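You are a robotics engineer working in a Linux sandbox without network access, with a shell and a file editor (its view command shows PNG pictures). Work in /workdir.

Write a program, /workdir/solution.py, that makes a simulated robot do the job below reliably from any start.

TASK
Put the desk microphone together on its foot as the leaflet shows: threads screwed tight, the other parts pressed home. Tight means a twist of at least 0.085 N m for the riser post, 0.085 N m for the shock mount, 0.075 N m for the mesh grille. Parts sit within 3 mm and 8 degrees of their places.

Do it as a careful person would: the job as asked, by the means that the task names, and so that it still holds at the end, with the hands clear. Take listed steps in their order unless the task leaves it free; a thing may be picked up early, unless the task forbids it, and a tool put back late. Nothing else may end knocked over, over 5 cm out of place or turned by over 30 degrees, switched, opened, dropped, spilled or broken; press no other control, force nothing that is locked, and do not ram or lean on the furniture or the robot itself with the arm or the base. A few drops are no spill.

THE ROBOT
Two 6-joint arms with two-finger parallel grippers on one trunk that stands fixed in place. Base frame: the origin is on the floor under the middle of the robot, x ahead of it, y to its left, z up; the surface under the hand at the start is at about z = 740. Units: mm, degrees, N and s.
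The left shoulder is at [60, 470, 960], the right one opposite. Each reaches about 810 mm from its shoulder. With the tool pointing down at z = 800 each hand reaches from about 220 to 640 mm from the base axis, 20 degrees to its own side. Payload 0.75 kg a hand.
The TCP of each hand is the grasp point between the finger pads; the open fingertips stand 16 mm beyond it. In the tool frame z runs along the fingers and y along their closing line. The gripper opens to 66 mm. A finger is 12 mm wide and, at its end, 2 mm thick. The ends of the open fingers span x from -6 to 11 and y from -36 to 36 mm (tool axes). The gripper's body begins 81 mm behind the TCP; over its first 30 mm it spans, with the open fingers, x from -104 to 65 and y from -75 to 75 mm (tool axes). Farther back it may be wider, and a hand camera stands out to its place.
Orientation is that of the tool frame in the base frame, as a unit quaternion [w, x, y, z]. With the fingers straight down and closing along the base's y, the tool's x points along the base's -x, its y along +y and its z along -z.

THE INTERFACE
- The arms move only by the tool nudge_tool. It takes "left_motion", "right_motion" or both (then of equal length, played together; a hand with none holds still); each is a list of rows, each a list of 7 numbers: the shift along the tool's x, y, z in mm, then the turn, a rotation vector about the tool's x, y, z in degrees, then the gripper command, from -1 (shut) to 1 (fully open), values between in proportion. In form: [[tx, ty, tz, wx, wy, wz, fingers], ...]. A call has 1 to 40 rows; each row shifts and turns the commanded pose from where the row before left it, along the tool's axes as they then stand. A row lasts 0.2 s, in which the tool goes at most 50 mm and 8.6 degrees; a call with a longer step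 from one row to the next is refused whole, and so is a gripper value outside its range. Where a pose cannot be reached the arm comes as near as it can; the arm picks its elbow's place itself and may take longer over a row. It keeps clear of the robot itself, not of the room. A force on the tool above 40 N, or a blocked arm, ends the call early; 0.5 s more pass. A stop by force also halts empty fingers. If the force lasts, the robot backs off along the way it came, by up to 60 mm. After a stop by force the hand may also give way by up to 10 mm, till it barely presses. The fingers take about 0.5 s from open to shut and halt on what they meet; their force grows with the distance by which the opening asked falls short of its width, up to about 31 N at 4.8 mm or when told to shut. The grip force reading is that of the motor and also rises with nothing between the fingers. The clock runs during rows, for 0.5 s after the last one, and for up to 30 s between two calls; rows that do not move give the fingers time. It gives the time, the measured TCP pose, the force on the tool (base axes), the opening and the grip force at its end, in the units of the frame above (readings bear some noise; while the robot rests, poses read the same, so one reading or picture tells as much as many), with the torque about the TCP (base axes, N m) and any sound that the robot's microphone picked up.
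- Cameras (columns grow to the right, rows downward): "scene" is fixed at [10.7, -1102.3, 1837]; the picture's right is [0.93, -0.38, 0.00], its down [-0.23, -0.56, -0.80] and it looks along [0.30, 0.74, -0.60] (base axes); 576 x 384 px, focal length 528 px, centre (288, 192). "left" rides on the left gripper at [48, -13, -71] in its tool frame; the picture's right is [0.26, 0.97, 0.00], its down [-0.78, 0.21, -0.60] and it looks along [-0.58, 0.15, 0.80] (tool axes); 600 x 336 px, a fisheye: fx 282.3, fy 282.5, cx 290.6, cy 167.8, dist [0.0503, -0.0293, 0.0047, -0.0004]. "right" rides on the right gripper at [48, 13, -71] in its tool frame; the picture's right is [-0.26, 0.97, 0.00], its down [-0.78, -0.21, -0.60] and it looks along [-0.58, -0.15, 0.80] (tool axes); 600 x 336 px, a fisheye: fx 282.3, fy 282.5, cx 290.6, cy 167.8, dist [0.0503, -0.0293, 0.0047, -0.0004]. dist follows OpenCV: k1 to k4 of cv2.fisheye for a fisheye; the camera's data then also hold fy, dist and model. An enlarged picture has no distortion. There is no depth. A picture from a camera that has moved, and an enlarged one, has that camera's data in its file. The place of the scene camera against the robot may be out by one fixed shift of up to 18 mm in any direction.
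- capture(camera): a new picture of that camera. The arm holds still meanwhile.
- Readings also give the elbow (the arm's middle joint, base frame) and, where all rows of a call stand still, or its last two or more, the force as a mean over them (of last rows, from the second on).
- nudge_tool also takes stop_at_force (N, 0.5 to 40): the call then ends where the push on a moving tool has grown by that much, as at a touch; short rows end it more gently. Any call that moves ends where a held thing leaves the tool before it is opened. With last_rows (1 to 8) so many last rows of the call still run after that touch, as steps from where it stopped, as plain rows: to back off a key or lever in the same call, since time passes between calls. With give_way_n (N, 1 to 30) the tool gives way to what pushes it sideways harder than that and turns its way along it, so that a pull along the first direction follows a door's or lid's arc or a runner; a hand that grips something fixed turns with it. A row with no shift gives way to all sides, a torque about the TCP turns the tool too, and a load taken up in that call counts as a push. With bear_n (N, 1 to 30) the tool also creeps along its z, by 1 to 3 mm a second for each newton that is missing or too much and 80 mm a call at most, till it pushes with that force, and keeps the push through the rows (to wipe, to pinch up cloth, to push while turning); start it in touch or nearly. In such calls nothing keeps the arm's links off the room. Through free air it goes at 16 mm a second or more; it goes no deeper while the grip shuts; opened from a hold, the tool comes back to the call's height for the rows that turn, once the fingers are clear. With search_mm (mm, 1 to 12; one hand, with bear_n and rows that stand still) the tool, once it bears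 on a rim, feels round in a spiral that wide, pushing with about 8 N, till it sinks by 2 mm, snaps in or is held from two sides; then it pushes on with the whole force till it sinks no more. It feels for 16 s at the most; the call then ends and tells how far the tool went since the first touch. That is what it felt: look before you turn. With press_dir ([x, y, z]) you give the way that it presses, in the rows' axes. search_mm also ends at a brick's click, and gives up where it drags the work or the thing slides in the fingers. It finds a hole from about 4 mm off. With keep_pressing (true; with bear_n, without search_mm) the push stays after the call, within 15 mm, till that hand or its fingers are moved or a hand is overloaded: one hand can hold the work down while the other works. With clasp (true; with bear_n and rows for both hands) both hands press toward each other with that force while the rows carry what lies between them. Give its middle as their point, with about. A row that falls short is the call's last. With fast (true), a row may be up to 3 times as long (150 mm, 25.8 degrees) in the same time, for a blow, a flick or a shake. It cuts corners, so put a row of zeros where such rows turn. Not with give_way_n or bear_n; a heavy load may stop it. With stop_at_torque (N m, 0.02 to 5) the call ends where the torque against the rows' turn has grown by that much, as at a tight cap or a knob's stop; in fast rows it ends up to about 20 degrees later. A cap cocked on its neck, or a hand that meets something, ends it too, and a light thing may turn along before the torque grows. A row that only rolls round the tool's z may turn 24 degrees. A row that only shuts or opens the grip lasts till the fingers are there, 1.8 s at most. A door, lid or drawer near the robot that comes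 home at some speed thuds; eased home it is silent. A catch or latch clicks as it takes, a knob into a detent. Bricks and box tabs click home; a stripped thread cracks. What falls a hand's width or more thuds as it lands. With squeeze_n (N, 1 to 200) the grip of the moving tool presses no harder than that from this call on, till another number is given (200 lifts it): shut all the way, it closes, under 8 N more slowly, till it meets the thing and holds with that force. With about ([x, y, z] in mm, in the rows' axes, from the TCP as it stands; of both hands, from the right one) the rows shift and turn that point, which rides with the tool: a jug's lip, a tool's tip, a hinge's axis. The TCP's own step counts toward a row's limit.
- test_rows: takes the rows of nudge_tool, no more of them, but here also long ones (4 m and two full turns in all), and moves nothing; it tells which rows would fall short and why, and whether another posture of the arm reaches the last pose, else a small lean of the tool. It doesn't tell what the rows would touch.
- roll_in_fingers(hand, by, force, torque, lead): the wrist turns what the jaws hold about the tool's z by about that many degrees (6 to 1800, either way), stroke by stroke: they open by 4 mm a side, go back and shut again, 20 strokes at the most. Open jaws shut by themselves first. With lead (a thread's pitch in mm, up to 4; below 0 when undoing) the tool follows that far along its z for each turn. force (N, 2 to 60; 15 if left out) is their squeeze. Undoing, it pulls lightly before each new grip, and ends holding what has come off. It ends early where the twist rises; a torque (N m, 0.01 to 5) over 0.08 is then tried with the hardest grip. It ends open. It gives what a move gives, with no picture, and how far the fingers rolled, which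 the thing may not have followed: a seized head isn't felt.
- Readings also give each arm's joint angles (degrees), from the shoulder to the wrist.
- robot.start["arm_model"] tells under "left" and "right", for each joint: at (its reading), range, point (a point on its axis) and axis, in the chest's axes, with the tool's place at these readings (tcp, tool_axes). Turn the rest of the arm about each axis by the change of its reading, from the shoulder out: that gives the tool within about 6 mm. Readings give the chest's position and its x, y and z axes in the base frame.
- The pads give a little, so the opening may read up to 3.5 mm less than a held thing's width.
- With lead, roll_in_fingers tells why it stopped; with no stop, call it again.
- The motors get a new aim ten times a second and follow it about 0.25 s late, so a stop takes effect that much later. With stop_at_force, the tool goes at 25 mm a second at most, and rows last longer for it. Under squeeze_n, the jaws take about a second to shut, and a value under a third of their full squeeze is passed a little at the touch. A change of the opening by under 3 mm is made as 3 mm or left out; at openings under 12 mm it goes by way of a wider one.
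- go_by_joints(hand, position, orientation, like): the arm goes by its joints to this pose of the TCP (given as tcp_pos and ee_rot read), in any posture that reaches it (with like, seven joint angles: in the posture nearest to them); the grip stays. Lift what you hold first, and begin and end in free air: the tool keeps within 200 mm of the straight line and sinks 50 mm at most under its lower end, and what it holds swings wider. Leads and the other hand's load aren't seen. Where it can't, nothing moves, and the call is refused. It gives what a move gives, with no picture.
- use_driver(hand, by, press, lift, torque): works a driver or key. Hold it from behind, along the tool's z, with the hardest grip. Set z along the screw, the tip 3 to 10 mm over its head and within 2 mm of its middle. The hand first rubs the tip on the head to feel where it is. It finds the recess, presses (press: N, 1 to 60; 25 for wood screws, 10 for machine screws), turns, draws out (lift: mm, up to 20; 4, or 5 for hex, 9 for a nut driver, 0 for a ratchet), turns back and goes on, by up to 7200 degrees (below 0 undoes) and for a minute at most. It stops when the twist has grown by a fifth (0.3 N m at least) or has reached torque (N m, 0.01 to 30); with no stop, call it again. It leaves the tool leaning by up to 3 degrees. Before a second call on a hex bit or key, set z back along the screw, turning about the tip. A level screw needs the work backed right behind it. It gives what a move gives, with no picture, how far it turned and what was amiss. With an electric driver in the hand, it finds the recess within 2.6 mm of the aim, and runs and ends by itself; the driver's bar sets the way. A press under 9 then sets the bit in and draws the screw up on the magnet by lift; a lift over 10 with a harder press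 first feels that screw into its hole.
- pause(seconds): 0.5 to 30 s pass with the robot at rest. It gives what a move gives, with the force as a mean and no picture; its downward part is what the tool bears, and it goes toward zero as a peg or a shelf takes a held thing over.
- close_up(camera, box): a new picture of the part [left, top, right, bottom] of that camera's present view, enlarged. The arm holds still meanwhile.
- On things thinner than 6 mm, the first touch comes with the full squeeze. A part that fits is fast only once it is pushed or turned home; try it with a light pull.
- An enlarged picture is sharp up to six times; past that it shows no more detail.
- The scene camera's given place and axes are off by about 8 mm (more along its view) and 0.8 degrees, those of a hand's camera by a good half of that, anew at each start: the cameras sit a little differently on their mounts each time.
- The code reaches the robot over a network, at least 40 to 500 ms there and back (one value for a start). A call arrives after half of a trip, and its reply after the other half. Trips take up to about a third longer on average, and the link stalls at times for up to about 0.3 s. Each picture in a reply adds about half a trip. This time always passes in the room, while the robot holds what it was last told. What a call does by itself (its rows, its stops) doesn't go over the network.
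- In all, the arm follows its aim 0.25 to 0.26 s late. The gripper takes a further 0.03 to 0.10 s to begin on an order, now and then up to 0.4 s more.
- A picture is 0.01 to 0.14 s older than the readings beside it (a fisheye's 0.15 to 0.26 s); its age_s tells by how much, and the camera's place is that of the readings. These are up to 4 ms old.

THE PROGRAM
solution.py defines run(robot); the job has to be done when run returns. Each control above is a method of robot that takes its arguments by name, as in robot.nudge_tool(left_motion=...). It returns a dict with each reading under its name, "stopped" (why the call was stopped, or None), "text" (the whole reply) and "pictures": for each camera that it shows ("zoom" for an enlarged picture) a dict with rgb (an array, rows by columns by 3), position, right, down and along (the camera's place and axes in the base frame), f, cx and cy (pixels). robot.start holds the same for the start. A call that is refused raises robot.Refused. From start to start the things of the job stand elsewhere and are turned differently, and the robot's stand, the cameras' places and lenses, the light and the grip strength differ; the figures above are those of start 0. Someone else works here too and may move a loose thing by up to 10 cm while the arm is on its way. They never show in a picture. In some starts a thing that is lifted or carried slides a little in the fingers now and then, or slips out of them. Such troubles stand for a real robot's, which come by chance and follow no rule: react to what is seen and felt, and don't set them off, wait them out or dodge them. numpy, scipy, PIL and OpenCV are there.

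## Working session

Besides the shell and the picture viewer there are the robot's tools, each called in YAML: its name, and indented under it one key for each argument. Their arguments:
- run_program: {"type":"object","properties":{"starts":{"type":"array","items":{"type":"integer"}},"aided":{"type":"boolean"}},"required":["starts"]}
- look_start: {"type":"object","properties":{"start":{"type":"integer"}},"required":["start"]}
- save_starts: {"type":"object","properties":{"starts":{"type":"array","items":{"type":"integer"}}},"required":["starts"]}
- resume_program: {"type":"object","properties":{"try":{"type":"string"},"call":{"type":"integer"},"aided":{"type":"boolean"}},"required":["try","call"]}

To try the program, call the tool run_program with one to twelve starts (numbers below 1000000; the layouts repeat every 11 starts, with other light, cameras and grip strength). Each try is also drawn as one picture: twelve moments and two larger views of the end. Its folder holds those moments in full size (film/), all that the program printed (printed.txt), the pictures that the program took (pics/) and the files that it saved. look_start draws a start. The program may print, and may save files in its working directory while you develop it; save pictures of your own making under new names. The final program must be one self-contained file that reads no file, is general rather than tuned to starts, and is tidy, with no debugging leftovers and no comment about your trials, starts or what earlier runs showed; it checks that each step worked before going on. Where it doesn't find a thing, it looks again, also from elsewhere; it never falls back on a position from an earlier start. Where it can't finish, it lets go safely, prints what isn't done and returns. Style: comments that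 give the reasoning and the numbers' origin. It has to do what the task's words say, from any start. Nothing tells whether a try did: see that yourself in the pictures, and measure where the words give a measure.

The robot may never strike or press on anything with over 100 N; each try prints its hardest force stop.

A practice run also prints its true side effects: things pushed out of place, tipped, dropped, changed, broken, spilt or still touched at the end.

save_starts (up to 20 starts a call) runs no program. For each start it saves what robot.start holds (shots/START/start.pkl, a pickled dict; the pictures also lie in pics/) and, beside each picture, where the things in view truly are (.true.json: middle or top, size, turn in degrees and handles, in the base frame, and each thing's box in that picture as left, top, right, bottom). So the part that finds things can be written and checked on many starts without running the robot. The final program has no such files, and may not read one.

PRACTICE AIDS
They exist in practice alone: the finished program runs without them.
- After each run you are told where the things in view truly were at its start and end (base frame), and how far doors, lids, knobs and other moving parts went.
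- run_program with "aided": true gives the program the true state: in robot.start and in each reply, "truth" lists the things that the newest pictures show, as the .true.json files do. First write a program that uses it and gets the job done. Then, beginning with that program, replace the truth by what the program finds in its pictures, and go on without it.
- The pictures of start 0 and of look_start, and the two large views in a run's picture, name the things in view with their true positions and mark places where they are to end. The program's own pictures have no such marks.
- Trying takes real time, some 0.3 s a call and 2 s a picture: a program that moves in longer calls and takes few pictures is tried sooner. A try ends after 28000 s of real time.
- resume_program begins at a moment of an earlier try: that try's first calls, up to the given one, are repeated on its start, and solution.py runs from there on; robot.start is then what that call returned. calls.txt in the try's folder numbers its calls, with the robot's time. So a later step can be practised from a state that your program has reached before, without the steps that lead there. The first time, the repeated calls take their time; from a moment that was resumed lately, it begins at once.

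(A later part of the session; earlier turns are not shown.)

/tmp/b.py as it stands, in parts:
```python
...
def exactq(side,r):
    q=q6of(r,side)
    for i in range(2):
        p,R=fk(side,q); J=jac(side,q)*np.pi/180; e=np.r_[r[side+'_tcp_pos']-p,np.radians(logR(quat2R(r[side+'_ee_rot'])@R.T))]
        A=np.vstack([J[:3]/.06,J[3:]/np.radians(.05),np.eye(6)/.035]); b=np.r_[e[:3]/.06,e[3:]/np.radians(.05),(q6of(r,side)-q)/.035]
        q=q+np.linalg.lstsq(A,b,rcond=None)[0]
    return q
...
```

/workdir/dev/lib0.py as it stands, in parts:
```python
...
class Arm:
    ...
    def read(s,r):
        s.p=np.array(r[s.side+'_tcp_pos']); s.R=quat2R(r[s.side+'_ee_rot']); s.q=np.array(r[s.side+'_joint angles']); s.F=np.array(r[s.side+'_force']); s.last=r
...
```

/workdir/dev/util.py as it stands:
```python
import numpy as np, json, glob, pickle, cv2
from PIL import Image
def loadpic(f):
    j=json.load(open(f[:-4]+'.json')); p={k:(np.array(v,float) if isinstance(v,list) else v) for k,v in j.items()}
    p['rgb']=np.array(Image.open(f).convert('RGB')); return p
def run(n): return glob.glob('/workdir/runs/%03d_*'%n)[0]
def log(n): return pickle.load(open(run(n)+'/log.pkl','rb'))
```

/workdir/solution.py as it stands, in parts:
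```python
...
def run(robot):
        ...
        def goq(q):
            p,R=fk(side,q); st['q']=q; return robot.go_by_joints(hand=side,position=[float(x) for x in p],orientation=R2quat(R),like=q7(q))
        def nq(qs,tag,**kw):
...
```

```bash
cd /workdir; cat > /tmp/d.py <<'E'
exec(open('/tmp/b.py').read().split("if __name__")[0])
for n,kw,r in log(6):
    if 'tag' in kw and kw['tag'][1] is not None:
        q=exactq('left',r); print('%-10s'%kw['tag'][0],' '.join('%5.2f'%x for x in q-kw['tag'][1]),'F',r['left_force'],(r['left_tcp_pos'] if kw['tag'][0][:3] in('pre','rel') else ''))
E
python3 /tmp/d.py; grep -v '^left_\|^time' runs/006*/printed.txt | cut -c1-330
```

```text
still      -0.09  0.31 -0.02 -0.16 -0.14 -0.09 F [-0.7, 0.2, 2.7] 
still      -0.07  0.33  0.03 -0.19 -0.12 -0.09 F [-1.3, 0.9, 2.3] 
down        0.01  0.63  0.16  0.06  0.23  0.06 F [-1.6, 0.9, 1.3] 
down        0.09  0.94  0.34  0.01  0.31  0.13 F [-0.2, -0.5, 1.0] 
down        0.16  1.23  0.47  0.08  0.43  0.29 F [-4.5, 2.2, -1.8] 
down        0.08  1.53  0.61  0.11  0.48  0.41 F [-1.9, 0.7, -2.1] 
down        0.13  1.84  0.68  0.13  0.41  0.15 F [-3.8, 1.2, -3.8] 
down        0.22  2.12  0.68 -0.31  0.26  0.31 F [2.1, -0.8, -3.1] 
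down        0.16  2.38  0.83 -0.14  0.22  0.27 F [1.8, -1.6, -3.7] 
down        0.14  2.49  0.85 -0.03  0.01  0.40 F [4.3, -1.9, -3.3] 
down        0.05  2.54  0.63  0.05  0.13 -0.14 F [3.1, -1.9, -2.9] 
down        0.06  2.60  0.76  0.19  0.30 -0.00 F [-1.1, -0.8, -5.9] 
down        0.09  2.61  0.75  0.35  0.33  0.07 F [-0.4, -0.4, -4.6] 
down        0.16  2.66  0.70 -0.11  0.46  0.23 F [-0.4, -0.6, -5.9] 
down        0.21  2.58  0.66 -0.04  0.44  0.36 F [2.3, -0.8, -4.1] 
down        0.17  2.59  0.63  0.11  0.53  0.34 F [-1.4, -0.3, -5.2] 
still       0.13  2.53  0.56  0.12  0.50  0.33 F [0.2, -1.7, -5.0] 
still       0.09  2.41  0.40  0.11  0.48  0.32 F [2.3, -1.4, -3.8] 
up          0.02  2.09  0.21 -0.23  0.14  0.19 F [2.7, -0.7, -3.8] 
up         -0.05  1.78  0.23 -0.09 -0.09  0.04 F [10.2, -5.5, 0.9] 
up         -0.07  1.50  0.14 -0.25 -0.26 -0.13 F [6.6, -3.1, 0.2] 
up         -0.12  1.18  0.23 -0.40 -0.29 -0.28 F [7.2, -2.4, 1.6] 
up         -0.13  0.88  0.11 -0.16 -0.07 -0.24 F [0.8, 0.8, 0.6] 
up         -0.22  0.58  0.20  0.00 -0.20 -0.41 F [4.4, -2.0, 2.8] 
up         -0.27  0.28  0.23  0.15 -0.35 -0.56 F [1.9, -0.5, 1.8] 
up         -0.20  0.30  0.05 -0.11  0.05 -0.40 F [-1.5, 1.7, 0.2] 
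up         -0.24  0.14  0.09  0.05 -0.06 -0.23 F [1.6, -1.1, 2.4] 
up         -0.21  0.18  0.09 -0.19 -0.11 -0.17 F [0.9, 1.1, 2.7] 
up         -0.19  0.28 -0.05 -0.28 -0.06 -0.24 F [-0.2, 1.4, 1.3] 
up         -0.26  0.09  0.21  0.02 -0.12 -0.38 F [1.9, -0.4, 3.9] 
up         -0.22  0.18  0.03 -0.14 -0.08 -0.26 F [-1.2, 0.8, 2.8] 
up         -0.22  0.20 -0.01 -0.28 -0.11 -0.28 F [0.2, 0.2, 1.8] 
fast down   0.20  2.72  0.78  0.01  0.47  0.42 F [0.4, -0.1, -4.2] 
still       0.18  2.67  0.66 -0.02  0.49  0.38 F [0.0, -0.9, -4.6] 
still       0.15  2.61  0.58 -0.01  0.49  0.38 F [1.4, -1.1, -4.4] 
slow up    -0.27  0.26 -0.11 -0.10 -0.16 -0.40 F [0.3, -0.1, 3.0] 
still      -0.25  0.28 -0.08 -0.11 -0.13 -0.39 F [0.2, 0.1, 2.7] 
still      -0.22  0.28 -0.03 -0.10 -0.14 -0.38 F [0.7, 0.8, 3.0] 
fast down   0.27  2.36  0.88 -0.12  0.66  0.53 F [0.8, -0.2, -4.6] 
still       0.25  2.29  0.85 -0.29  0.58  0.52 F [1.8, -0.5, -3.9] 
still       0.25  2.21  0.79 -0.28  0.57  0.54 F [1.4, -2.2, -3.6] 
slow up    -0.18  0.04  0.39 -0.17 -0.23 -0.47 F [2.9, -1.7, 2.8] 
still      -0.18  0.07  0.39 -0.15 -0.19 -0.47 F [2.7, -0.8, 4.2] 
still      -0.17  0.11  0.46 -0.15 -0.24 -0.47 F [2.5, -1.0, 3.1] 
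fast down   0.11  2.29  1.27  0.40  0.18  0.10 F [-0.2, -0.5, -5.0] 
still       0.11  2.25  1.13  0.39  0.21  0.10 F [0.5, -0.2, -4.3] 
still       0.11  2.20  1.06  0.32  0.16  0.04 F [3.1, -2.0, -1.9] 
slow up    -0.12 -0.19  0.41 -0.29 -0.41  0.02 F [2.0, -0.7, 3.5] 
still      -0.11 -0.17  0.45 -0.28 -0.40  0.02 F [0.6, -0.7, 2.7] 
still      -0.07 -0.13  0.49 -0.30 -0.43  0.02 F [0.3, 0.6, 2.6] 
press 790  -0.16  0.08 -0.23  0.14  0.28 -0.24 F [0.6, -0.6, 3.4] [330.8, 250.2, 790.3]
press 785  -0.12  0.11 -0.18  0.08  0.32 -0.18 F [2.2, -1.6, 4.1] [330.3, 250.5, 784.9]
press 780  -0.13  0.01 -0.15  0.06  0.33 -0.17 F [1.0, -1.6, 3.3] [330.3, 250.6, 780.4]
press 775  -0.11  0.08 -0.18  0.09  0.36 -0.18 F [0.9, -0.1, 4.3] [330.2, 250.5, 775.1]
press 770  -0.13  0.22 -0.21  0.08  0.29 -0.18 F [0.5, -0.9, 4.1] [330.3, 250.6, 769.3]
press 765  -0.13  0.06 -0.17  0.08  0.32 -0.18 F [1.9, -2.0, 4.9] [330.4, 250.5, 765.1]
press 760  -0.10  0.07 -0.14  0.09  0.35 -0.17 F [1.7, -0.1, 3.8] [330.0, 250.6, 760.0]
press 755  -0.13 -0.11 -0.07  0.08  0.37 -0.18 F [0.5, -1.2, 8.3] [330.2, 250.7, 755.9]
press 750  -0.13 -0.89 -0.05 -0.00  1.08 -0.16 F [-2.7, 3.5, 22.8] [330.4, 250.7, 755.6]
press 745  -0.14 -1.73  0.02 -0.00  1.79 -0.16 F [-7.0, 7.0, 37.2] [330.5, 250.7, 755.5]
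press 740  -0.31 -2.75  0.28 -0.18  2.65 -0.13 F [0.8, 0.0, 0.3] [330.4, 252.5, 755.9]
press 735  -0.27 -3.58  0.36 -0.07  3.02 -0.15 F [-3.5, 4.2, 13.4] [331.1, 251.4, 755.7]
press 730  -0.30 -4.40  0.47 -0.10  3.70 -0.15 F [-9.0, 9.2, 27.1] [331.3, 251.5, 755.5]
rel 735    -0.29 -3.58  0.40 -0.09  2.93 -0.15 F [-6.7, 6.0, 17.6] [331.2, 251.5, 755.6]
rel 745    -0.25 -1.88  0.15 -0.08  2.10 -0.14 F [0.0, 1.0, -3.8] [329.8, 252.3, 756.0]
rel 755    -0.27 -1.24  0.08 -0.08  2.06 -0.15 F [3.4, -3.1, -6.2] [328.4, 253.6, 762.3]
rel 765    -0.23 -1.10  0.08 -0.06  2.03 -0.14 F [2.7, -0.6, -6.8] [327.8, 253.7, 771.5]
rel 775    -0.24 -1.00  0.08 -0.08  2.11 -0.14 F [0.8, -0.1, -6.4] [327.3, 254.3, 780.8]
rel 785    -0.22 -1.03  0.17 -0.01  2.12 -0.15 F [-0.8, 0.1, -6.1] [326.5, 254.6, 790.7]
rel 795    -0.21 -1.07  0.16 -0.03  2.31 -0.18 F [-1.5, 1.3, -6.7] [326.0, 255.0, 801.0]
stop       -0.11 -5.18  0.29 -0.29  4.99  0.16 F [0.2, 0.3, 5.0] 
right_tcp_pos: [290.0, -9.2, 1037.7]
right_ee_rot: [-0.002, -0.001, 1.0, -0.006]
right_force: [0.6, 0.9, 0.8]
right_ft_torque: [0.02, -0.01, -0.01]
right_gripper_width: 66.0
right_finger_force: 0.1
right_joint angles: [63.5, 36.5, 0.0, 39.7, -0.1, 104.6, 63.4]
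right_elbow: [161.0, -267.0, 1166.0]
le
still [330.8, 250.9, 755.9] [1.0, -0.8, 1.7] None ['time_s: 94.5', 'right_tcp_pos: [290.0, -9.2, 1037.7]', 'right_ee_rot: [-0.002, -0.001, 1.0, -0.006]', 'right_force: [0.6, 0.0, 0.2]', 'right_mean force: [0.23, 0.49, 0.03]', 'right_ft_torque: [-0.03, 0.0, 0.04]', 'right_gripper_width: 66.0', 'right_finger_force: 0.0', 'right_jo
up80 [326.5, 254.5, 825.3] [-0.2, 1.0, -8.0] None ['time_s: 96.7', 'right_tcp_pos: [290.0, -9.2, 1037.8]', 'right_ee_rot: [-0.002, -0.001, 1.0, -0.006]', 'right_force: [-0.4, 1.3, -1.6]', 'right_ft_torque: [-0.04, -0.01, 0.0]', 'right_gripper_width: 66.0', 'right_finger_force: 0.1', 'right_joint angles: [63.5, 36.5, 0.0, 39.7, -
down60 [333.7, 248.5, 781.3] [2.1, -2.5, 4.1] None ['time_s: 98.5', 'right_tcp_pos: [290.0, -9.2, 1037.8]', 'right_ee_rot: [-0.002, -0.001, 1.0, -0.006]', 'right_force: [0.0, 0.4, 0.1]', 'right_ft_torque: [-0.01, -0.03, 0.01]', 'right_gripper_width: 66.0', 'right_finger_force: 0.0', 'right_joint angles: [63.5, 36.5, 0.0, 39.7, -
bear [334.1, 248.4, 755.7] [-0.4, 0.8, 15.8] None ['time_s: 102.2', 'right_tcp_pos: [290.0, -9.2, 1037.8]', 'right_ee_rot: [-0.002, -0.001, 1.0, -0.006]', 'right_force: [0.2, -0.5, -0.3]', 'right_mean force: [-0.01, 0.0, 0.09]', 'right_ft_torque: [0.03, -0.02, -0.01]', 'right_gripper_width: 66.0', 'right_finger_force: 0.0', 'rig
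still [334.1, 248.4, 755.7] [-0.2, 0.9, 16.0] None ['time_s: 103.3', 'right_tcp_pos: [290.0, -9.2, 1037.8]', 'right_ee_rot: [-0.002, -0.001, 1.0, -0.006]', 'right_force: [0.3, 0.5, -0.1]', 'right_mean force: [0.42, 0.06, 0.1]', 'right_ft_torque: [0.02, 0.0, -0.02]', 'right_gripper_width: 66.0', 'right_finger_force: 0.1', 'right_
up80 [326.1, 254.8, 817.9] [-1.1, 0.3, -7.1] None ['time_s: 105.5', 'right_tcp_pos: [290.0, -9.2, 1037.8]', 'right_ee_rot: [-0.002, -0.001, 1.0, -0.006]', 'right_force: [-0.4, 0.0, -0.2]', 'right_ft_torque: [0.02, -0.03, 0.0]', 'right_gripper_width: 66.0', 'right_finger_force: 0.1', 'right_joint angles: [63.5, 36.5, 0.0, 39.7, -
down60 [334.4, 248.3, 774.0] [1.4, -1.8, 2.8] None ['time_s: 107.3', 'right_tcp_pos: [290.0, -9.2, 1037.8]', 'right_ee_rot: [-0.002, -0.001, 1.0, -0.006]', 'right_force: [1.0, -0.2, -0.9]', 'right_ft_torque: [0.01, 0.03, -0.04]', 'right_gripper_width: 66.0', 'right_finger_force: 0.0', 'right_joint angles: [63.5, 36.5, 0.0, 39.7,
bear25 [334.4, 248.7, 755.8] [0.0, -0.5, 7.1] stopped in row 7 (left hand): the force on the tool passed its limit at 46 N (the readings are from after the stop); the commanded pose is now the measured one ['time_s: 109.3', 'right_tcp_pos: [290.0, -9.2, 1037.8]', 'right_ee_rot: [-0.002, -0.001, 1.0, -0.006]', 'right_force: [0.2,
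still [334.4, 248.7, 755.9] [-0.4, -0.3, 3.8] None ['time_s: 110.5', 'right_tcp_pos: [290.0, -9.2, 1037.8]', 'right_ee_rot: [-0.002, -0.001, 1.0, -0.006]', 'right_force: [0.6, 0.9, 0.7]', 'right_mean force: [0.1, 0.67, 0.24]', 'right_ft_torque: [-0.01, 0.02, 0.03]', 'right_gripper_width: 66.0', 'right_finger_force: 0.0', 'right_
up80 [328.3, 252.9, 826.1] [-0.7, 0.2, -6.8] None ['time_s: 112.7', 'right_tcp_pos: [290.0, -9.2, 1037.8]', 'right_ee_rot: [-0.002, -0.001, 1.0, -0.006]', 'right_force: [-0.6, -0.7, 0.5]', 'right_ft_torque: [-0.01, -0.02, 0.0]', 'right_gripper_width: 66.0', 'right_finger_force: 0.1', 'right_joint angles: [63.5, 36.5, 0.0, 39.7, 
```

```bash
mkdir -p /workdir/src; cd /workdir; cat > src/a_head.py <<'E'
"""Puts the desk microphone together on its foot.

Units are mm, degrees, N and s. Poses are (position, rotation matrix) in the base frame.
"""
import itertools

import cv2
import numpy as np
from scipy import ndimage
from scipy.optimize import least_squares
from scipy.spatial.transform import Rotation

X, Y, UP = np.eye(3)
TOOL_DOWN = np.diag([-1.0, 1.0, -1.0])
TABLE_Z = 740.0                    # given; the calibration ties the hands to it through the board


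class Trouble(Exception):
    """A step did not work out; it may be tried again after a new look."""


def norm(v):
    return np.linalg.norm(v, axis=-1)


def unit(v):
    v = np.asarray(v, float)
    return v / np.maximum(norm(v), 1e-9)[..., None]


def turn(vector):
    """Rotation matrix of a rotation vector in degrees."""
    x, y, z = np.radians(vector)
    a = np.sqrt(x * x + y * y + z * z) + 1e-12
    K = np.array([[0, -z, y], [z, 0, -x], [-y, x, 0]]) / a
    return np.eye(3) + np.sin(a) * K + (1 - np.cos(a)) * K @ K


def turn_of(R):
    return np.degrees(Rotation.from_matrix(R).as_rotvec())


def about_y(degrees):
    c, s = np.cos(np.radians(degrees)), np.sin(np.radians(degrees))
    return np.array([[c, 0, s], [0, 1, 0], [-s, 0, c]])


def about_z(degrees):
    c, s = np.cos(np.radians(degrees)), np.sin(np.radians(degrees))
    return np.array([[c, -s, 0], [s, c, 0], [0, 0, 1]])


def angle_between(a, b):
    return np.degrees(np.arccos(np.clip(unit(a) @ unit(b), -1, 1)))


def bearing(v):
    return np.degrees(np.arctan2(v[1], v[0]))


def swing(a, b):
    """The shortest rotation that takes direction a to direction b."""
    axis = np.cross(a, b)
    if norm(axis) < 1e-9:
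        axis = np.cross(a, X if abs(a[0]) < 0.9 else Y)
    return turn(unit(axis) * angle_between(a, b))


def frame(z, y):
    """Axes with this z and with y as near to the given one as may be."""
    z = unit(z)
    y = unit(y - z * (y @ z))
    return np.stack([np.cross(y, z), y, z], 1)


def compose(a, b):
    return a[0] + a[1] @ b[0], a[1] @ b[1]


def inverse(a):
    return -a[1].T @ a[0], a[1].T


def shifted(pose, by):
    return pose[0] + by, pose[1]


E
cat > src/b_arm.py <<'E'
# ---------------------------------------------------------------------------------------------
# The arms
# ---------------------------------------------------------------------------------------------

# Link lengths and joint ranges as robot.start["arm_model"] gives them, less its idle third joint.
UPPER_ARM = np.array([59.55, 0.0, 300.0])
FOREARM, HAND = 300.0, 199.7
JOINT_LOW = np.array([-175.0, -104, 2, -175, -105, -175])
JOINT_HIGH = np.array([175.0, 70, 178, 175, 126, 175])
STRAIGHT_ELBOW = 11.2              # the elbow's reading with the arm at full stretch

# How the soft joints behave, measured on this kind of arm: a joint moves only once its aim is
# FRICTION degrees ahead, and it yields by GIVE degrees for each N m that weight or a push puts on it.
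FRICTION = np.array([0.18, 1.18, 0.33, 0.12, 0.25, 0.3])
GIVE = np.array([0.15, 0.16, 0.09, 0.9, 0.7, 0.9])
LINK_WEIGHTS = np.array([9.3, 3.8, 4.8, 8.3])      # N: upper arm, forearm, wrist, gripper

OPEN = 66.0                        # widest opening of the fingers


class Arm:
    """One arm, moved in true coordinates: its readings are corrected by calibrated offsets,
    and its aims lead the wanted path by the joints' sag and friction."""

    def __init__(self, robot, side):
        self.robot, self.side = robot, side
        self.sign = 1 if side == "right" else -1
        model = robot.start["arm_model"][side]
        self.shoulder = np.add(model["point"][1], np.round(robot.start["chest position"]))
        self.offset = np.zeros(6)          # true joint angles less their readings
        self.shift = np.zeros(3)           # true shoulder less the given one
        picture = robot.start["pictures"][side]
        self.given_mount = compose(inverse(self.forward(np.delete(model["at"], 2), given=True)),
                                   camera_pose(picture))
        self.mount = self.given_mount      # the camera in the tool frame
        self.lean = np.zeros(6)            # which way each joint last strained against its friction
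        self.trim = np.zeros(6)            # what the model of sag and friction leaves unexplained
        self.load = 0.0                    # weight of the thing held
        self.opening = OPEN
        self.aim = None                    # the commanded pose, once it is known
        self.take(robot.start)

    def chain(self, q, given=False):
        """Tool pose, and a point on and the direction of each joint's axis."""
        s = self.sign
        shoulder = self.shoulder if given else self.shoulder + self.shift
        waist = about_z(s * q[0])
        upper = waist @ about_y(q[1])
        elbow = shoulder + upper @ UPPER_ARM
        fore = upper @ about_y(q[2])
        wrist = elbow + FOREARM * fore[:, 2]
        rolled = fore @ about_z(s * q[3])
        R = rolled @ about_y(q[4]) @ about_z(s * q[5])
        points = np.array([shoulder, shoulder, elbow, wrist, wrist, wrist])
        axes = np.array([s * UP, waist[:, 1], waist[:, 1], s * fore[:, 2], rolled[:, 1], s * R[:, 2]])
        return (wrist + HAND * R[:, 2], R), points, axes

    def forward(self, q, given=False):
        return self.chain(q, given)[0]

    def jacobian(self, q, point=(0, 0, 0)):
        """Shift of a point of the tool (mm) and turn of the tool (degrees) per degree of each joint."""
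        (p, R), points, axes = self.chain(q)
        return np.vstack([np.radians(np.cross(axes, p + R @ point - points)).T, axes.T])

    def postures(self, pose, spare=4.0):
        """The true joint angles, elbow up, that reach a pose and keep clear of the joints' ends."""
        p, R = pose
        wrist = p - HAND * R[:, 2] - self.shoulder - self.shift
        a, d = norm(UPPER_ARM), norm(wrist)
        if not 150 < d < a + FOREARM - 2.5:      # the last 2.5 mm of stretch take 10 degrees of elbow
            return []
        heading = bearing(wrist)
        slope = np.degrees(np.arctan2(norm(wrist[:2]), wrist[2]))
        upper = slope - np.degrees(np.arccos((a * a + d * d - FOREARM ** 2) / (2 * a * d)))
        fore = slope + np.degrees(np.arccos((FOREARM ** 2 + d * d - a * a) / (2 * FOREARM * d)))
        M = (about_z(heading) @ about_y(fore)).T @ R
        found = []
        for k in (1, -1):
            q = np.array([self.sign * heading, upper - STRAIGHT_ELBOW, fore - upper + STRAIGHT_ELBOW,
                          self.sign * bearing(k * M[:, 2]), k * np.degrees(np.arccos(np.clip(M[2, 2], -1, 1))),
                          self.sign * bearing([-k * M[2, 0], k * M[2, 1]])])
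            if np.all(q - self.offset > JOINT_LOW + spare) and np.all(q - self.offset < JOINT_HIGH - spare):
                found.append(q)
        return found

    def nearest(self, pose, q):
        found = self.postures(pose)
        return min(found, key=lambda other: np.abs(other - q).max()) if found else None

    def read_joints(self, q, pose):
        """Joint readings are rounded to 0.1 degrees; the pose read with them sharpens them."""
        p, R = self.forward(q, given=True)
        weight = np.r_[[1 / 0.06] * 3, [1 / 0.05] * 3]
        A = np.vstack([self.jacobian(q) * weight[:, None], np.eye(6) / 0.05])
        b = np.r_[np.r_[pose[0] - p, turn_of(pose[1] @ R.T)] * weight, np.zeros(6)]
        return q + np.linalg.lstsq(A, b, rcond=None)[0]

    def take(self, reply):
        """Keeps the readings of a reply."""
        get = lambda name: reply[f"{self.side}_{name}"]
        w, x, y, z = get("ee_rot")
        pose = np.array(get("tcp_pos")), Rotation.from_quat([x, y, z, w]).as_matrix()
        self.reading = self.read_joints(np.delete(get("joint angles"), 2), pose)
        self.force = np.array(reply.get(f"{self.side}_mean force", get("force")))
        self.torque = np.array(get("ft_torque"))
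        self.width = get("gripper_width")
        return reply

    @property
    def q(self):
        return self.reading + self.offset

    @property
    def pose(self):
        return self.forward(self.q)

    def aim_for(self, q, push=(0, 0, 0)):
        """The commanded pose that brings the joints to q, or holds them there pushing with a force."""
        (p, R), points, axes = self.chain(q)
        shoulder, elbow, wrist = points[1:4]
        places = np.array([0.3 * shoulder + 0.7 * elbow, 0.65 * elbow + 0.35 * wrist,
                           0.13 * elbow + 0.87 * wrist, wrist + R @ [-12, 0, 73], p])
        forces = np.r_[LINK_WEIGHTS, self.load][:, None] * UP
        forces[-1] += push
        torque = [axes[j] @ np.cross(places[first:] - points[j], forces[first:]).sum(0) / 1000
                  for j, first in enumerate((0, 0, 1, 2, 3, 3))]
        aim = q - self.offset + GIVE * torque + FRICTION * self.lean + self.trim
        aim[2] = max(aim[2], STRAIGHT_ELBOW + 4)
        return self.forward(aim, given=True)

    def send(self, aims, **options):
        """Plays commanded poses, one a row, and more rows where a step would be too long."""
        rows = []
        fingers = 2 * self.opening / OPEN - 1
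        for p, R in aims:
            spin = turn_of(self.aim[1].T @ R)
            n = int(max(norm(p - self.aim[0]) / 48, norm(spin) / 8.4)) + 1
            for k in range(n):
                axes = self.aim[1] @ turn(spin * k / n)
                rows.append([float(v) for v in (*axes.T @ (p - self.aim[0]) / n, *spin / n, fingers)])
            self.aim = p, R
        for first in range(0, len(rows), 40):
            reply = self.take(self.robot.nudge_tool(**{f"{self.side}_motion": rows[first:first + 40]}, **options))
            if reply["stopped"]:
                self.lose_aim()
                raise Trouble(f"the {self.side} arm was stopped: {reply['stopped']}")
        return reply

    def lose_aim(self):
        """After a stop or a built-in motion the robot aims to hold the arm where it stands."""
        self.lean, self.trim = np.zeros(6), np.zeros(6)
        self.aim = self.aim_for(self.q)

    def follow(self, path, free=True, rest=1, push=(0, 0, 0)):
        """Follows true joint angles, one set a row. In free air what is missed at the end trims
        later aims; in touch with something it must not, or the push would build up."""
        aims, last = [], self.q
        for i, q in enumerate(path):
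            lean = np.where(np.abs(q - last) > 0.035, np.sign(q - last), self.lean)
            if i == 0 and np.any(lean != self.lean):
                self.lean = lean                  # a row of its own takes up the friction
                aims.append(self.aim_for(last, push))
            self.lean = lean
            self.trim *= np.exp(-np.abs(q - last) / 20)      # a trim holds only nearby
            aims.append(self.aim_for(q, push))
            last = q
        reply = self.send(aims + aims[-1:] * rest)
        if free:
            self.trim = np.clip(self.trim + last - self.q, -1.5, 1.5)
        return reply

    def line(self, goal, step=20.0, spin=6.0, start=None):
        """Joint angles along a straight line to a pose, or None where it can't be followed."""
        q = self.q if start is None else start
        p, R = self.forward(q)
        rotation = turn_of(R.T @ goal[1])
        n = int(max(norm(goal[0] - p) / step, norm(rotation) / spin)) + 1
        path = []
        for k in np.arange(1, n + 1) / n:
            after = self.nearest((p + k * (goal[0] - p), R @ turn(k * rotation)), q)
            if after is None or np.abs(after - q).max() > 20:      # a jump: the wrist would flip
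                return None
            path.append(after)
            q = after
        return path

    def move(self, goal, step=20.0, **options):
        path = self.line(goal, step)
        if path is None:
            raise Trouble(f"the {self.side} arm can't go straight to {goal[0].round()}")
        return self.follow(path, **options)

    def settle(self, goal, point=(0, 0, 0), within=0.5, tries=6):
        """Brings a point of the tool to where it would be at the goal. The wrist moves in jerks
        of some 0.4 degrees, so it is left alone once it is that near, and the arm does the rest."""
        for _ in range(tries):
            p, R = self.pose
            miss = np.r_[goal[0] + goal[1] @ point - p - R @ point, turn_of(goal[1] @ R.T)]
            square = norm(miss[3:]) < 0.9
            if square and norm(miss[:2]) < within and abs(miss[2]) < 2 * within:
                break
            J, step = self.jacobian(self.q, point), np.zeros(6)
            if square:
                step[:3] = np.linalg.solve(J[:3, :3].T @ J[:3, :3] + 0.1 * np.eye(3), J[:3, :3].T @ miss[:3])
            else:
                step = np.linalg.solve(J.T @ J + 0.01 * np.eye(6), J.T @ miss)
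            self.follow([self.q + step])
        p, R = self.pose
        return goal[0] + goal[1] @ point - p - R @ point

    def jump(self, q):
        """Goes by the joints through free air, which also fixes the commanded pose anew."""
        self.lean, self.trim = np.sign(np.round(q - self.q)), np.zeros(6)
        p, R = self.aim_for(q)
        x, y, z, w = Rotation.from_matrix(R).as_quat()
        try:
            reply = self.robot.go_by_joints(hand=self.side, position=p.tolist(),
                                            orientation=[float(v) for v in (w, x, y, z)],
                                            like=np.insert(q - self.offset, 2, 0).tolist())
        except self.robot.Refused as refusal:
            raise Trouble(f"the {self.side} arm can't change its posture: {refusal}")
        self.aim = p, R
        if self.take(reply)["stopped"]:
            self.lose_aim()
            raise Trouble(f"the {self.side} arm was stopped: {reply['stopped']}")

    def wait(self, rows=2):
        return self.send([self.aim] * rows)

    def grip(self, opening, **options):
        self.opening = float(np.clip(opening, 0, OPEN))
        self.send([self.aim] * 3, **options)
        return self.width

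    def look(self, at=None, radius=60.0):
        """An enlarged picture, of what lies within a radius of a point or else of the view's middle."""
        box = [132, 0, 468, 336]
        if at is not None:
            lens = self.robot.start["pictures"][self.side]
            p, R = compose(self.pose, self.mount)
            ray = R.T @ (at - p)
            off_axis = np.radians(angle_between(ray, UP))      # near enough the fisheye's image height
            middle = [lens["cx"], lens["cy"]] + lens["f"] * off_axis * unit(ray[:2])
            half = np.clip(lens["f"] * np.arctan(radius / norm(ray)), 45, 168)
            u, v = np.clip(middle, half, [600 - half, 336 - half])
            box = [int(u - half), int(v - half), int(u + half), int(v + half)]
        picture = self.robot.close_up(camera=self.side, box=box)["pictures"]["zoom"]
        self.reading = self.read_joints(self.reading, compose(camera_pose(picture), inverse(self.given_mount)))
        return View(picture, compose(self.pose, self.mount), self)


E
cat > src/c_board.py <<'E'
# ---------------------------------------------------------------------------------------------
# Pictures, the board, and the calibration of the arms on its grid
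# ---------------------------------------------------------------------------------------------

# The project board as measured in pictures: 250 x 500 mm, 8 mm thick, with a 20 mm grid drawn
# from its middle. Its own frame lies in the middle of its top, with y along the long side.
BOARD_HALF = np.array([125.0, 250.0])
BOARD_Z = TABLE_Z + 8
CELL = 20.0


def camera_pose(picture):
    u, _, v = np.linalg.svd(np.stack([picture["right"], picture["down"], picture["along"]], 1))
    return np.array(picture["position"], float), u @ v


class View:
    """A picture without distortion and the pose of its camera."""

    def __init__(self, picture, pose, arm=None):
        self.rgb, self.f, self.pose, self.arm = picture["rgb"], picture["f"], pose, arm
        self.centre = np.array([picture["cx"], picture["cy"]]) - 0.5
        self.size = np.array(self.rgb.shape[1::-1])
        self.log = np.log(self.rgb.astype(np.float32) + 8)      # in logs, light and shade only add
        if arm:
            self.reading, self.opening = arm.reading, arm.width

    def project(self, points, pose=None):
        p, R = pose or self.pose
        local = (points - p) @ R
        return local[..., :2] / np.maximum(local[..., 2:], 1e-3) * self.f + self.centre

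    def rays(self, pixels):
        """Directions of pixels in the camera's axes."""
        return np.concatenate([(pixels - self.centre) / self.f, np.ones(pixels.shape[:-1] + (1,))], -1)

    def shows(self, pixels, border=2):
        return np.all((pixels >= border) & (pixels <= self.size - 1 - border), -1)

    def sample(self, image, pixels):
        """Nearest values of an image; pixels outside take the border's."""
        u, v = np.moveaxis(np.clip(pixels + 0.5, 0, self.size - 1).astype(int), -1, 0)
        return image[v, u]


def outline_votes(view, camera, places):
    """For each place of the board's middle (camera in the board's axes), along how much of its
    outline the picture turns from the greyish board to the yellower wood."""
    smooth = cv2.GaussianBlur(view.log, (0, 0), 1.2)
    yellow = np.where(smooth.mean(-1) > np.log(55), smooth[..., 0] - smooth[..., 2], np.nan)
    points, outward = [], []
    for axis, side in itertools.product((0, 1), (-1, 1)):
        for along in np.arange(4 - BOARD_HALF[1 - axis], BOARD_HALF[1 - axis], 8):
            outward.append(side * np.eye(3)[axis])
            points.append(outward[-1] * BOARD_HALF[axis] + along * np.eye(3)[1 - axis])
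    inside, outside = (view.project(places[:, None] + points + by * np.array(outward), camera) for by in (-4, 4))
    step = view.sample(yellow, outside) - view.sample(yellow, inside)
    return ((step > 0.1) & (step < 0.7) & view.shows(inside) & view.shows(outside)).sum(1)


def find_board(view):
    """The board's pose in a picture of the scene camera, as good as that camera's: some 3 cm."""
    places = np.array([[x, y, BOARD_Z] for x in range(380, 760, 4) for y in range(-300, 300, 8)])
    best = 0, None
    for yaw in range(-12, 13, 3):
        R = about_z(yaw)
        votes = outline_votes(view, compose(inverse((np.zeros(3), R)), view.pose), places @ R)
        if votes.max() > best[0]:
            best = votes.max(), (places[votes.argmax()], R)
    return best[1] if best[0] >= 40 else None      # a fifth of the outline


def grid_points(view, camera):
    """Rays to points on the grid's faint lines, which coordinate each line fixes, and weights."""
    fine = 0.5
    x, y = np.meshgrid(*(np.arange(-half - 40, half + 40, fine) for half in BOARD_HALF), indexing="ij")
    plane = np.stack([x, y, 0 * x], -1)
    pixels = view.project(plane, camera).astype(np.float32)
    sharp = view.f * camera[0][2] / ((plane - camera[0]) ** 2).sum(-1) > 0.55      # pixels per mm
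    grey = view.log.mean(-1)
    soft = cv2.GaussianBlur(view.log, (0, 0), 1.5)
    clutter = ((ndimage.gaussian_gradient_magnitude(grey, 1.6) > 0.022) | (soft.mean(-1) < np.log(60))
               | (soft[..., 0] - soft[..., 2] < 0.05))          # edges, dark things, grey things
    clutter = ndimage.maximum_filter(clutter, 7)
    usable = ndimage.minimum_filter(view.shows(pixels) & sharp & ~view.sample(clutter, pixels), 7)
    flat = cv2.remap(grey, pixels, None, cv2.INTER_LINEAR)
    found = []
    for axis in (0, 1):
        # Lines are few grey levels above the grain, so they are smoothed along their length.
        ridge = -ndimage.gaussian_filter(flat, np.roll([1.3, 5], axis), order=np.roll([2, 0], axis))
        before, after = np.roll(ridge, 1, axis), np.roll(ridge, -1, axis)
        crest = usable & (ridge > 0.0012) & (ridge >= ndimage.maximum_filter1d(ridge, 21, axis))
        crest &= np.indices(crest.shape)[1 - axis] % 8 == 0
        exact = (before - after)[crest] / (2 * (before + after - 2 * ridge)[crest] - 1e-9) * fine
        rays = view.rays(view.project(plane[crest] + exact[:, None] * np.eye(3)[axis], camera))
        found.append((rays, np.full(len(rays), axis), np.minimum(ridge[crest] / 0.004, 1)))
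    return [np.concatenate(column) for column in zip(*found)]


def fit_grid(view, camera):
    """The camera's pose in the board's frame, up to whole cells, from a guess that may be 8 degrees
    out: the fit starts on a clear patch of grid and grows from it. None without enough grid."""
    rays, axis, weight = grid_points(view, camera)
    if len(rays) < 150:
        return None

    def on_board(change):
        p, directions = camera[0] + change[3:], rays @ (turn(change[:3]) @ camera[1]).T
        return (p - directions * (p[2] / directions[:, 2])[:, None])[:, :2]

    def across(change):
        return on_board(change)[np.arange(len(rays)), axis]

    spots = on_board(np.zeros(6))
    seeds = spots[::max(1, len(spots) // 150)]
    near = np.exp(-0.5 * (norm(seeds[:, None] - spots) / 22) ** 2)
    phase = weight * np.exp(2j * np.pi * across(np.zeros(6)) / CELL)
    waves = np.stack([near[:, axis == k] @ phase[axis == k] for k in (0, 1)], 1)
    promise = np.abs(waves).prod(1)
    prior = np.diag(1 / np.array([4, 4, 4, 30, 30, 10.0]) ** 2)
    best = 0, None
    for _ in range(3):
        seed = promise.argmax()
        promise *= norm(seeds - seeds[seed]) > 50
        first = np.r_[0, 0, 0, -np.angle(waves[seed]) * CELL / (2 * np.pi), 0]
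        change = first.copy()
        for radius, limit in np.repeat([(25, 4.5), (30, 3), (40, 3), (55, 2.3), (75, 2.3), (100, 2.3), (140, 1.8),
                                        (200, 1.5), (300, 1.5), (600, 1), (600, 0.75)], 2, 0):
            now = across(change)
            J = np.stack([(across(change + 0.01 * e) - now) / 0.01 for e in np.eye(6)], 1)
            miss = (now + CELL / 2) % CELL - CELL / 2
            w = weight * (norm(spots - seeds[seed]) < radius) * np.maximum(0, 1 - (miss / limit) ** 2) ** 2 / 0.09
            change -= np.linalg.solve(J.T @ (J * w[:, None]) + prior, J.T @ (w * miss) + prior @ (change - first))
        count = min(((np.abs(miss) < 0.4) & (axis == k)).sum() for k in (0, 1))
        if count > best[0]:
            best = count, (camera[0] + change[3:], turn(change[:3]) @ camera[1])
    return best[1] if best[0] >= 70 else None


def calibrate(arm, views, board):
    """Fits the arm's joint offsets and its camera's mount to pictures of the grid.
    Returns the board's pose as this arm finds it, and how many pictures agree with the fit."""
    seen = [(view, fit_grid(view, compose(inverse(board), view.pose))) for view in views]
    seen = [(view, camera) for view, camera in seen if camera is not None]
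    if len(seen) < 4:
        return board, 0
    # Offsets of joints 2 to 6 (the first one's goes into the board's pose), the mount's shift and
    # turn, the board's shift and turn; the spreads are those that the robot's description gives.
    spread = np.r_[[3.0] * 5, [4.0] * 3, [0.4] * 3, 50, 50, 1, 5]

    def apply(x):
        arm.offset = np.r_[0, x[:5]]
        arm.mount = arm.given_mount[0] + x[5:8], arm.given_mount[1] @ turn(x[8:11])
        return board[0] + x[11:14], board[1] @ about_z(x[14])

    def misses(x):
        to_board = inverse(apply(x))
        rows = []
        for view, camera in seen:
            p, R = compose(to_board, compose(arm.forward(view.reading + arm.offset), arm.mount))
            rows.append(np.r_[p - camera[0], turn_of(R @ camera[1].T)])
        return np.array(rows)

    def solve(x, sideways):
        cells = np.round(misses(x)[:, :2] / CELL) * CELL
        scale = np.array([sideways, sideways, 0.4, 0.06, 0.06, 0.06])
        scaled = lambda x: ((misses(x) - np.pad(cells, ((0, 0), (0, 4)))) / scale).ravel()
        # Large misses count less and less, so that one bad picture does not spoil the rest.
        return least_squares(lambda x: np.r_[np.arcsinh(scaled(x)), x / spread], x, x_scale=spread).x

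    # Tilt and height don't depend on which cell is which; they fix the offsets well enough to tell.
    x = solve(np.zeros(15), 1e4)
    phase = np.angle(np.exp(2j * np.pi * misses(x)[:, :2] / CELL).sum(0)) * CELL / (2 * np.pi)
    x[11:14] += apply(x)[1] @ np.r_[phase, 0]
    x = solve(solve(x, 2.0), 0.4)
    miss = misses(x)
    miss[:, :2] = (miss[:, :2] + CELL / 2) % CELL - CELL / 2
    agreeing = ((norm(miss[:, :3]) < 1.5) & (norm(miss[:, 3:]) < 0.3)).sum()
    # The board's outline tells the whole cells.
    board = apply(x)
    cells = CELL * np.array([[i, j, 0] for i in range(-5, 6) for j in range(-5, 6)])
    votes = 0
    for view in views:
        view.pose = compose(arm.forward(view.reading + arm.offset), arm.mount)
        votes = votes + outline_votes(view, compose(inverse(board), view.pose), cells)
    return shifted(board, board[1] @ cells[votes.argmax()]), agreeing


def join_arms(arms, boards):
    """Each arm found the board in a frame of its own. Returns the one pose of the board that puts
    both shoulders where they are given, and turns and shifts the arms to agree with it."""
    left, right = (board[1].T @ (arm.shoulder - board[0]) for arm, board in zip(arms, boards))
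    R = about_z(bearing(arms[0].shoulder - arms[1].shoulder) - bearing(left - right))
    p = (arms[0].shoulder + arms[1].shoulder - R @ (left + right)) / 2
    p[2] = BOARD_Z
    for arm, board, shoulder in zip(arms, boards, (left, right)):
        arm.offset[0] = arm.sign * bearing((R @ board[1].T)[:, 0])
        arm.shift = p + R @ shoulder - arm.shoulder
    return p, R


PARKED = np.array([-10.0, -20, 110, 0, 85, 0])      # beside the work, hand down, over the table

# Where the hand's camera looks for calibration, and how: the spot on the board (y toward the arm's
# own side), the tool's lean away from the shoulder and across that way, and its roll. Offsets show
# only in postures that differ; together the views also cover the arm's half of the board.
SURVEY = [(-70, 190, 0, 0, 0), (20, 200, 25, -20, 50), (-20, 130, 10, 25, 110), (40, 60, 35, 10, 40),
          (-60, 20, 15, -25, -10), (30, 90, 30, -10, -60), (-60, 130, -5, 15, -110), (-40, 60, 20, 20, -30)]


def survey_postures(arm, board):
    for x, y, outward, across, roll in SURVEY:
        spot = board[0] + board[1] @ [x, -arm.sign * y, 0]
        away = about_z(bearing(spot - arm.shoulder))
        for more in (0, 10, 20, 30):
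            R = away @ turn([arm.sign * across, -outward - more, 0]) @ about_z(arm.sign * roll) @ TOOL_DOWN
            sight = R @ arm.mount[1] @ unit([0, -0.25, 1])      # the free part of the picture
            # The TCP stays 150 mm over the board: well above the parts even with 35 mm of error.
            height = 150 + (R @ arm.mount[0])[2]
            p = spot + sight * height / sight[2] - R @ arm.mount[0]
            q = arm.nearest((p, R), PARKED)
            if q is not None and p[0] < board[0][0] + 60:
                yield q
                break


E
cat > dev/log.py <<'E'


# ---- development harness (not part of the final program) ----
import pickle, time, traceback
np.set_printoptions(suppress=True, linewidth=200, precision=2)
class Log:
    def __init__(s,robot):
        s.r=robot; s.start=robot.start; s.Refused=robot.Refused; s.log=[('start',{},s.strip(robot.start))]; s.notes=[]; s.npic=0; s.truth={}; s.keep(robot.start)
    def keep(s,r):
        for t in r.get('truth') or []: s.truth[t['name']]=t
        s.t=r.get('time_s',getattr(s,'t',0))
    def strip(s,r):
        o={k:v for k,v in r.items() if k!='pictures'}
        o['pictures']={c:{k:v for k,v in p.items() if k!='rgb'} for c,p in r.get('pictures',{}).items()}
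        return o
    def __getattr__(s,n):
        f=getattr(s.r,n)
        def g(**kw):
            r=f(**kw); s.log.append((n,kw,s.strip(r))); s.keep(r)
            if n=='close_up': r['pictures']['zoom']['n']=s.npic; s.npic+=1
            return r
        return g
    def save(s): pickle.dump(s.log,open('log.pkl','wb')); pickle.dump(VIEWS,open('views.pkl','wb'))
VIEWS=[]
_vi=View.__init__
def _view_init(self,picture,pose,arm=None):
    _vi(self,picture,pose,arm); self.n=picture.get('n')
    VIEWS.append(dict(n=self.n,pose=pose,side=arm and arm.side,reading=arm and arm.reading,opening=arm and arm.width,cal=arm and (arm.offset.copy(),arm.shift.copy(),arm.mount)))
View.__init__=_view_init
E
cat > dev/e4.py <<'E'
def setup(robot):
    arms=[Arm(robot,'left'),Arm(robot,'right')]
    for a in arms: a.jump(PARKED)
    pic=robot.capture(camera='scene')['pictures']['scene']; sv=View(pic,camera_pose(pic))
    board=find_board(sv); print('rough',board[0],bearing(board[1][:,0]))
    boards=[]
    for a in arms:
        views=[]
        for q in survey_postures(a,board):
            a.jump(q); a.wait(2); views.append(a.look())
        a.jump(PARKED); t0=time.time()
        b,n=calibrate(a,views,board); boards.append(b); print(a.side,len(views),n,b[0],bearing(b[1][:,0]),time.time()-t0)
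    board=join_arms(arms,boards); print('board',board[0],bearing(board[1][:,0]),robot.truth.get('beige project board'))
    for a in arms: print(a.offset,a.shift,a.mount[0]-a.given_mount[0])
    pickle.dump((board,[(a.offset,a.shift,a.mount) for a in arms]),open('cal.pkl','wb'))
    return arms,board,sv
def scene_zoom(robot,sv,at,radius):
    u,v=sv.project(np.array(at,float)); h=max(48,sv.f*radius/norm(at-sv.pose[0]))
    pic=robot.close_up(camera='scene',box=[int(max(0,u-h)),int(max(0,v-h*2/3)),int(min(576,u+h)),int(min(384,v+h*2/3))])['pictures']['zoom']
    return View(pic,sv.pose)
def run(robot):
    robot=Log(robot)
    try:
        arms,board,sv=setup(robot); L,Rr=arms
        for dy in(-120,120): scene_zoom(robot,sv,board[0]+[0,dy,0],190)
        rng=np.random.default_rng(0)
        far=Rr if sv.pose[0][1]>0 else L; s=-far.sign
        for roll in(0,60,120,-60,-120):
            goal=(np.array([420,s*60,860.]),about_z(roll)@TOOL_DOWN); far.jump(far.nearest(goal,PARKED)); far.wait()
            scene_zoom(robot,sv,far.pose[0]+[0,0,70],190); VIEWS[-1]['tool']=far.pose
        far.jump(PARKED)
        L.jump(L.nearest((np.array([350,150,900.]),TOOL_DOWN),PARKED))
        for i in range(8):
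            goal=(np.array([rng.uniform(280,380),rng.uniform(-20,150),rng.uniform(850,950)]),TOOL_DOWN); n0=len(robot.log)
            L.move(goal); e0=goal[0]-L.pose[0]; e=L.settle(goal); n=len(robot.log)-n0
            g2=shifted(goal,[0,0,-15]); L.move(g2,step=3); print('move',e0,'settle',e,n,'down',g2[0]-L.pose[0],L.trim)
        f=np.array(robot.truth['stand foot']['centre']); f[2]=785
        L.grip(30); L.move((f+[0,0,60],TOOL_DOWN)); print(L.settle((f+[0,0,60],TOOL_DOWN))); L.look(f,60)
        L.move((f,TOOL_DOWN),step=5); print(L.settle((f,TOOL_DOWN))); L.look(f,40); print('w',L.grip(0),L.force)
        for dz in(3,6,10,20,30):
            L.move((f+[0,0,dz],TOOL_DOWN),step=3,free=False,rest=3); print(dz,L.pose[0]-f,L.force,L.width)
        L.look(f,80)
        L.load=5
        g=np.array([290,130,785-8.]); R=about_z(-70)@TOOL_DOWN
        L.move((g+[0,0,38],R),step=10,free=False,rest=3); print(L.pose[0]-g,L.force,L.width); L.look(g,80)
        for dz in(10,5,2,0,-2,-4):
            L.move((g+[0,0,dz],R),step=3,free=False,rest=3); print(dz,L.pose[0]-g,L.force,L.width)
        L.grip(30); L.load=0; L.move((g+[0,0,120],R)); L.look(g,80); L.jump(PARKED); robot.capture(camera='scene')
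    except Exception: traceback.print_exc(file=__import__('sys').stdout)
    finally: robot.save()
E
cat src/a_head.py src/b_arm.py src/c_board.py dev/log.py dev/e4.py > solution.py
cat > /tmp/a.py <<'E'
import sys; sys.path.insert(0,'/workdir/dev')
from util import *
exec(open('solution.py').read())
class R: pass
for i in range(11):
    r=R(); r.start=pickle.load(open(f'shots/{i}/start.pkl','rb')); r.start['pictures']={c:r.start[c] for c in('scene','left','right')}
    pic=r.start['scene']; t0=time.time(); b=find_board(View(pic,camera_pose(pic)))
    arms=[Arm(r,s) for s in('left','right')]
    tb=[t for t in json.load(open(f'shots/{i}/pics/000_scene.true.json'))['things'] if 'board' in t['name']]
    print(i,b and (b[0],bearing(b[1][:,0])),tb and tb[0]['centre'],[len(list(survey_postures(a,b))) for a in arms] if b else '',time.time()-t0)
    if i==0:
        for a in arms:
            for q in survey_postures(a,b): print(q,a.forward(q)[0])
E
python3 /tmp/a.py
```

```text
Traceback (most recent call last):
  File "/tmp/a.py", line 6, in <module>
    r=R(); r.start=pickle.load(open(f'shots/{i}/start.pkl','rb')); r.start['pictures']={c:r.start[c] for c in('scene','left','right')}
                                                                                          ~~~~~~~^^^
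KeyError: 'scene'
```

```bash
cd /workdir; sed -i "s/; r.start\['pictures'\]={c:r.start\[c\] for c in('scene','left','right')}//; s/pic=r.start\['scene'\]/pic=r.start['pictures']['scene']/" /tmp/a.py; python3 /tmp/a.py
```

```text
0 (array([552.,  60., 748.]), np.float64(0.0)) [565.0, 70.0, 750.0] [8, 8] 4.136435031890869
[29.04 20.67 93.33 -0.   66.    1.5 ] [440.92 258.53 897.92]
[ 37.43  11.22 114.56 -40.28  41.42  -7.04] [447.63 280.92 897.94]
[   6.26   42.01   60.92   27.38   79.67 -140.04] [580.25 322.03 897.88]
[ 15.68   8.92 119.99  46.12  27.11 -94.99] [463.48 288.6  897.95]
[ 65.93  28.24  86.14 -32.1   65.46  47.44] [343.81  71.4  897.91]
[ 48.54  21.08  99.03 -30.22  37.19  97.7 ] [442.06 129.33 897.92]
[ 27.21  51.78  39.89  14.45  94.78 104.66] [526.54 174.28 897.87]
[25.72 20.35 98.94 31.77 49.02 -0.73] [451.96 193.04 897.92]
[40.05 32.53 73.6   0.   73.87  1.2 ] [ 442.49 -148.43  897.9 ]
[ 45.63  19.65 101.51 -36.79  43.84 -13.5 ] [ 454.59 -185.06  897.93]
[  15.4    44.65   57.73   32.73   72.23 -143.63] [ 583.63 -219.14  897.88]
[ 26.52  19.6  103.53  37.59  29.96 -83.47] [ 488.88 -188.02  897.93]
[ 69.96  44.18  57.62 -29.78  74.48  37.41] [342.96  26.67 897.88]
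[ 55.04  32.42  79.78 -24.83  43.34  89.42] [437.45 -30.67 897.9 ]
[ 37.3   57.48  28.91  15.4   89.99 104.99] [502.4  -66.31 897.86]
[35.98 33.77 76.22 27.88 56.25  6.97] [461.3  -82.73 897.9 ]
1 (array([564.,  68., 748.]), np.float64(0.0)) [565.0, 70.0, 750.0] [8, 8] 4.35925555229187
2 (array([560.,  44., 748.]), np.float64(0.0)) [565.0, 70.0, 750.0] [8, 8] 4.548376560211182
3 (array([528., 132., 748.]), np.float64(0.0)) [515.0, 126.0, 750.0] [8, 8] 4.170347213745117
4 (array([572., -36., 748.]), np.float64(0.0)) [565.0, -30.0, 750.0] [8, 8] 3.9308817386627197
5 (array([576.,  68., 748.]), np.float64(0.0)) [565.0, 70.0, 750.0] [8, 8] 4.044715642929077
6 (array([588., -52., 748.]), np.float64(0.0)) [574.0, -57.0, 750.0] [8, 8] 4.199866533279419
7 (array([552.,  52., 748.]), np.float64(0.0)) [565.0, 70.0, 750.0] [8, 8] 4.1516432762146
8 (array([532., 132., 748.]), np.float64(0.0)) [515.0, 120.0, 750.0] [8, 8] 3.9983365535736084
9 (array([564., -12., 748.]), np.float64(0.0)) [565.0, -30.0, 750.0] [8, 8] 4.2217957973480225
10 (array([584., -36., 748.]), np.float64(0.0)) [569.0, -28.0, 750.0] [8, 8] 2.9327993392944336
```

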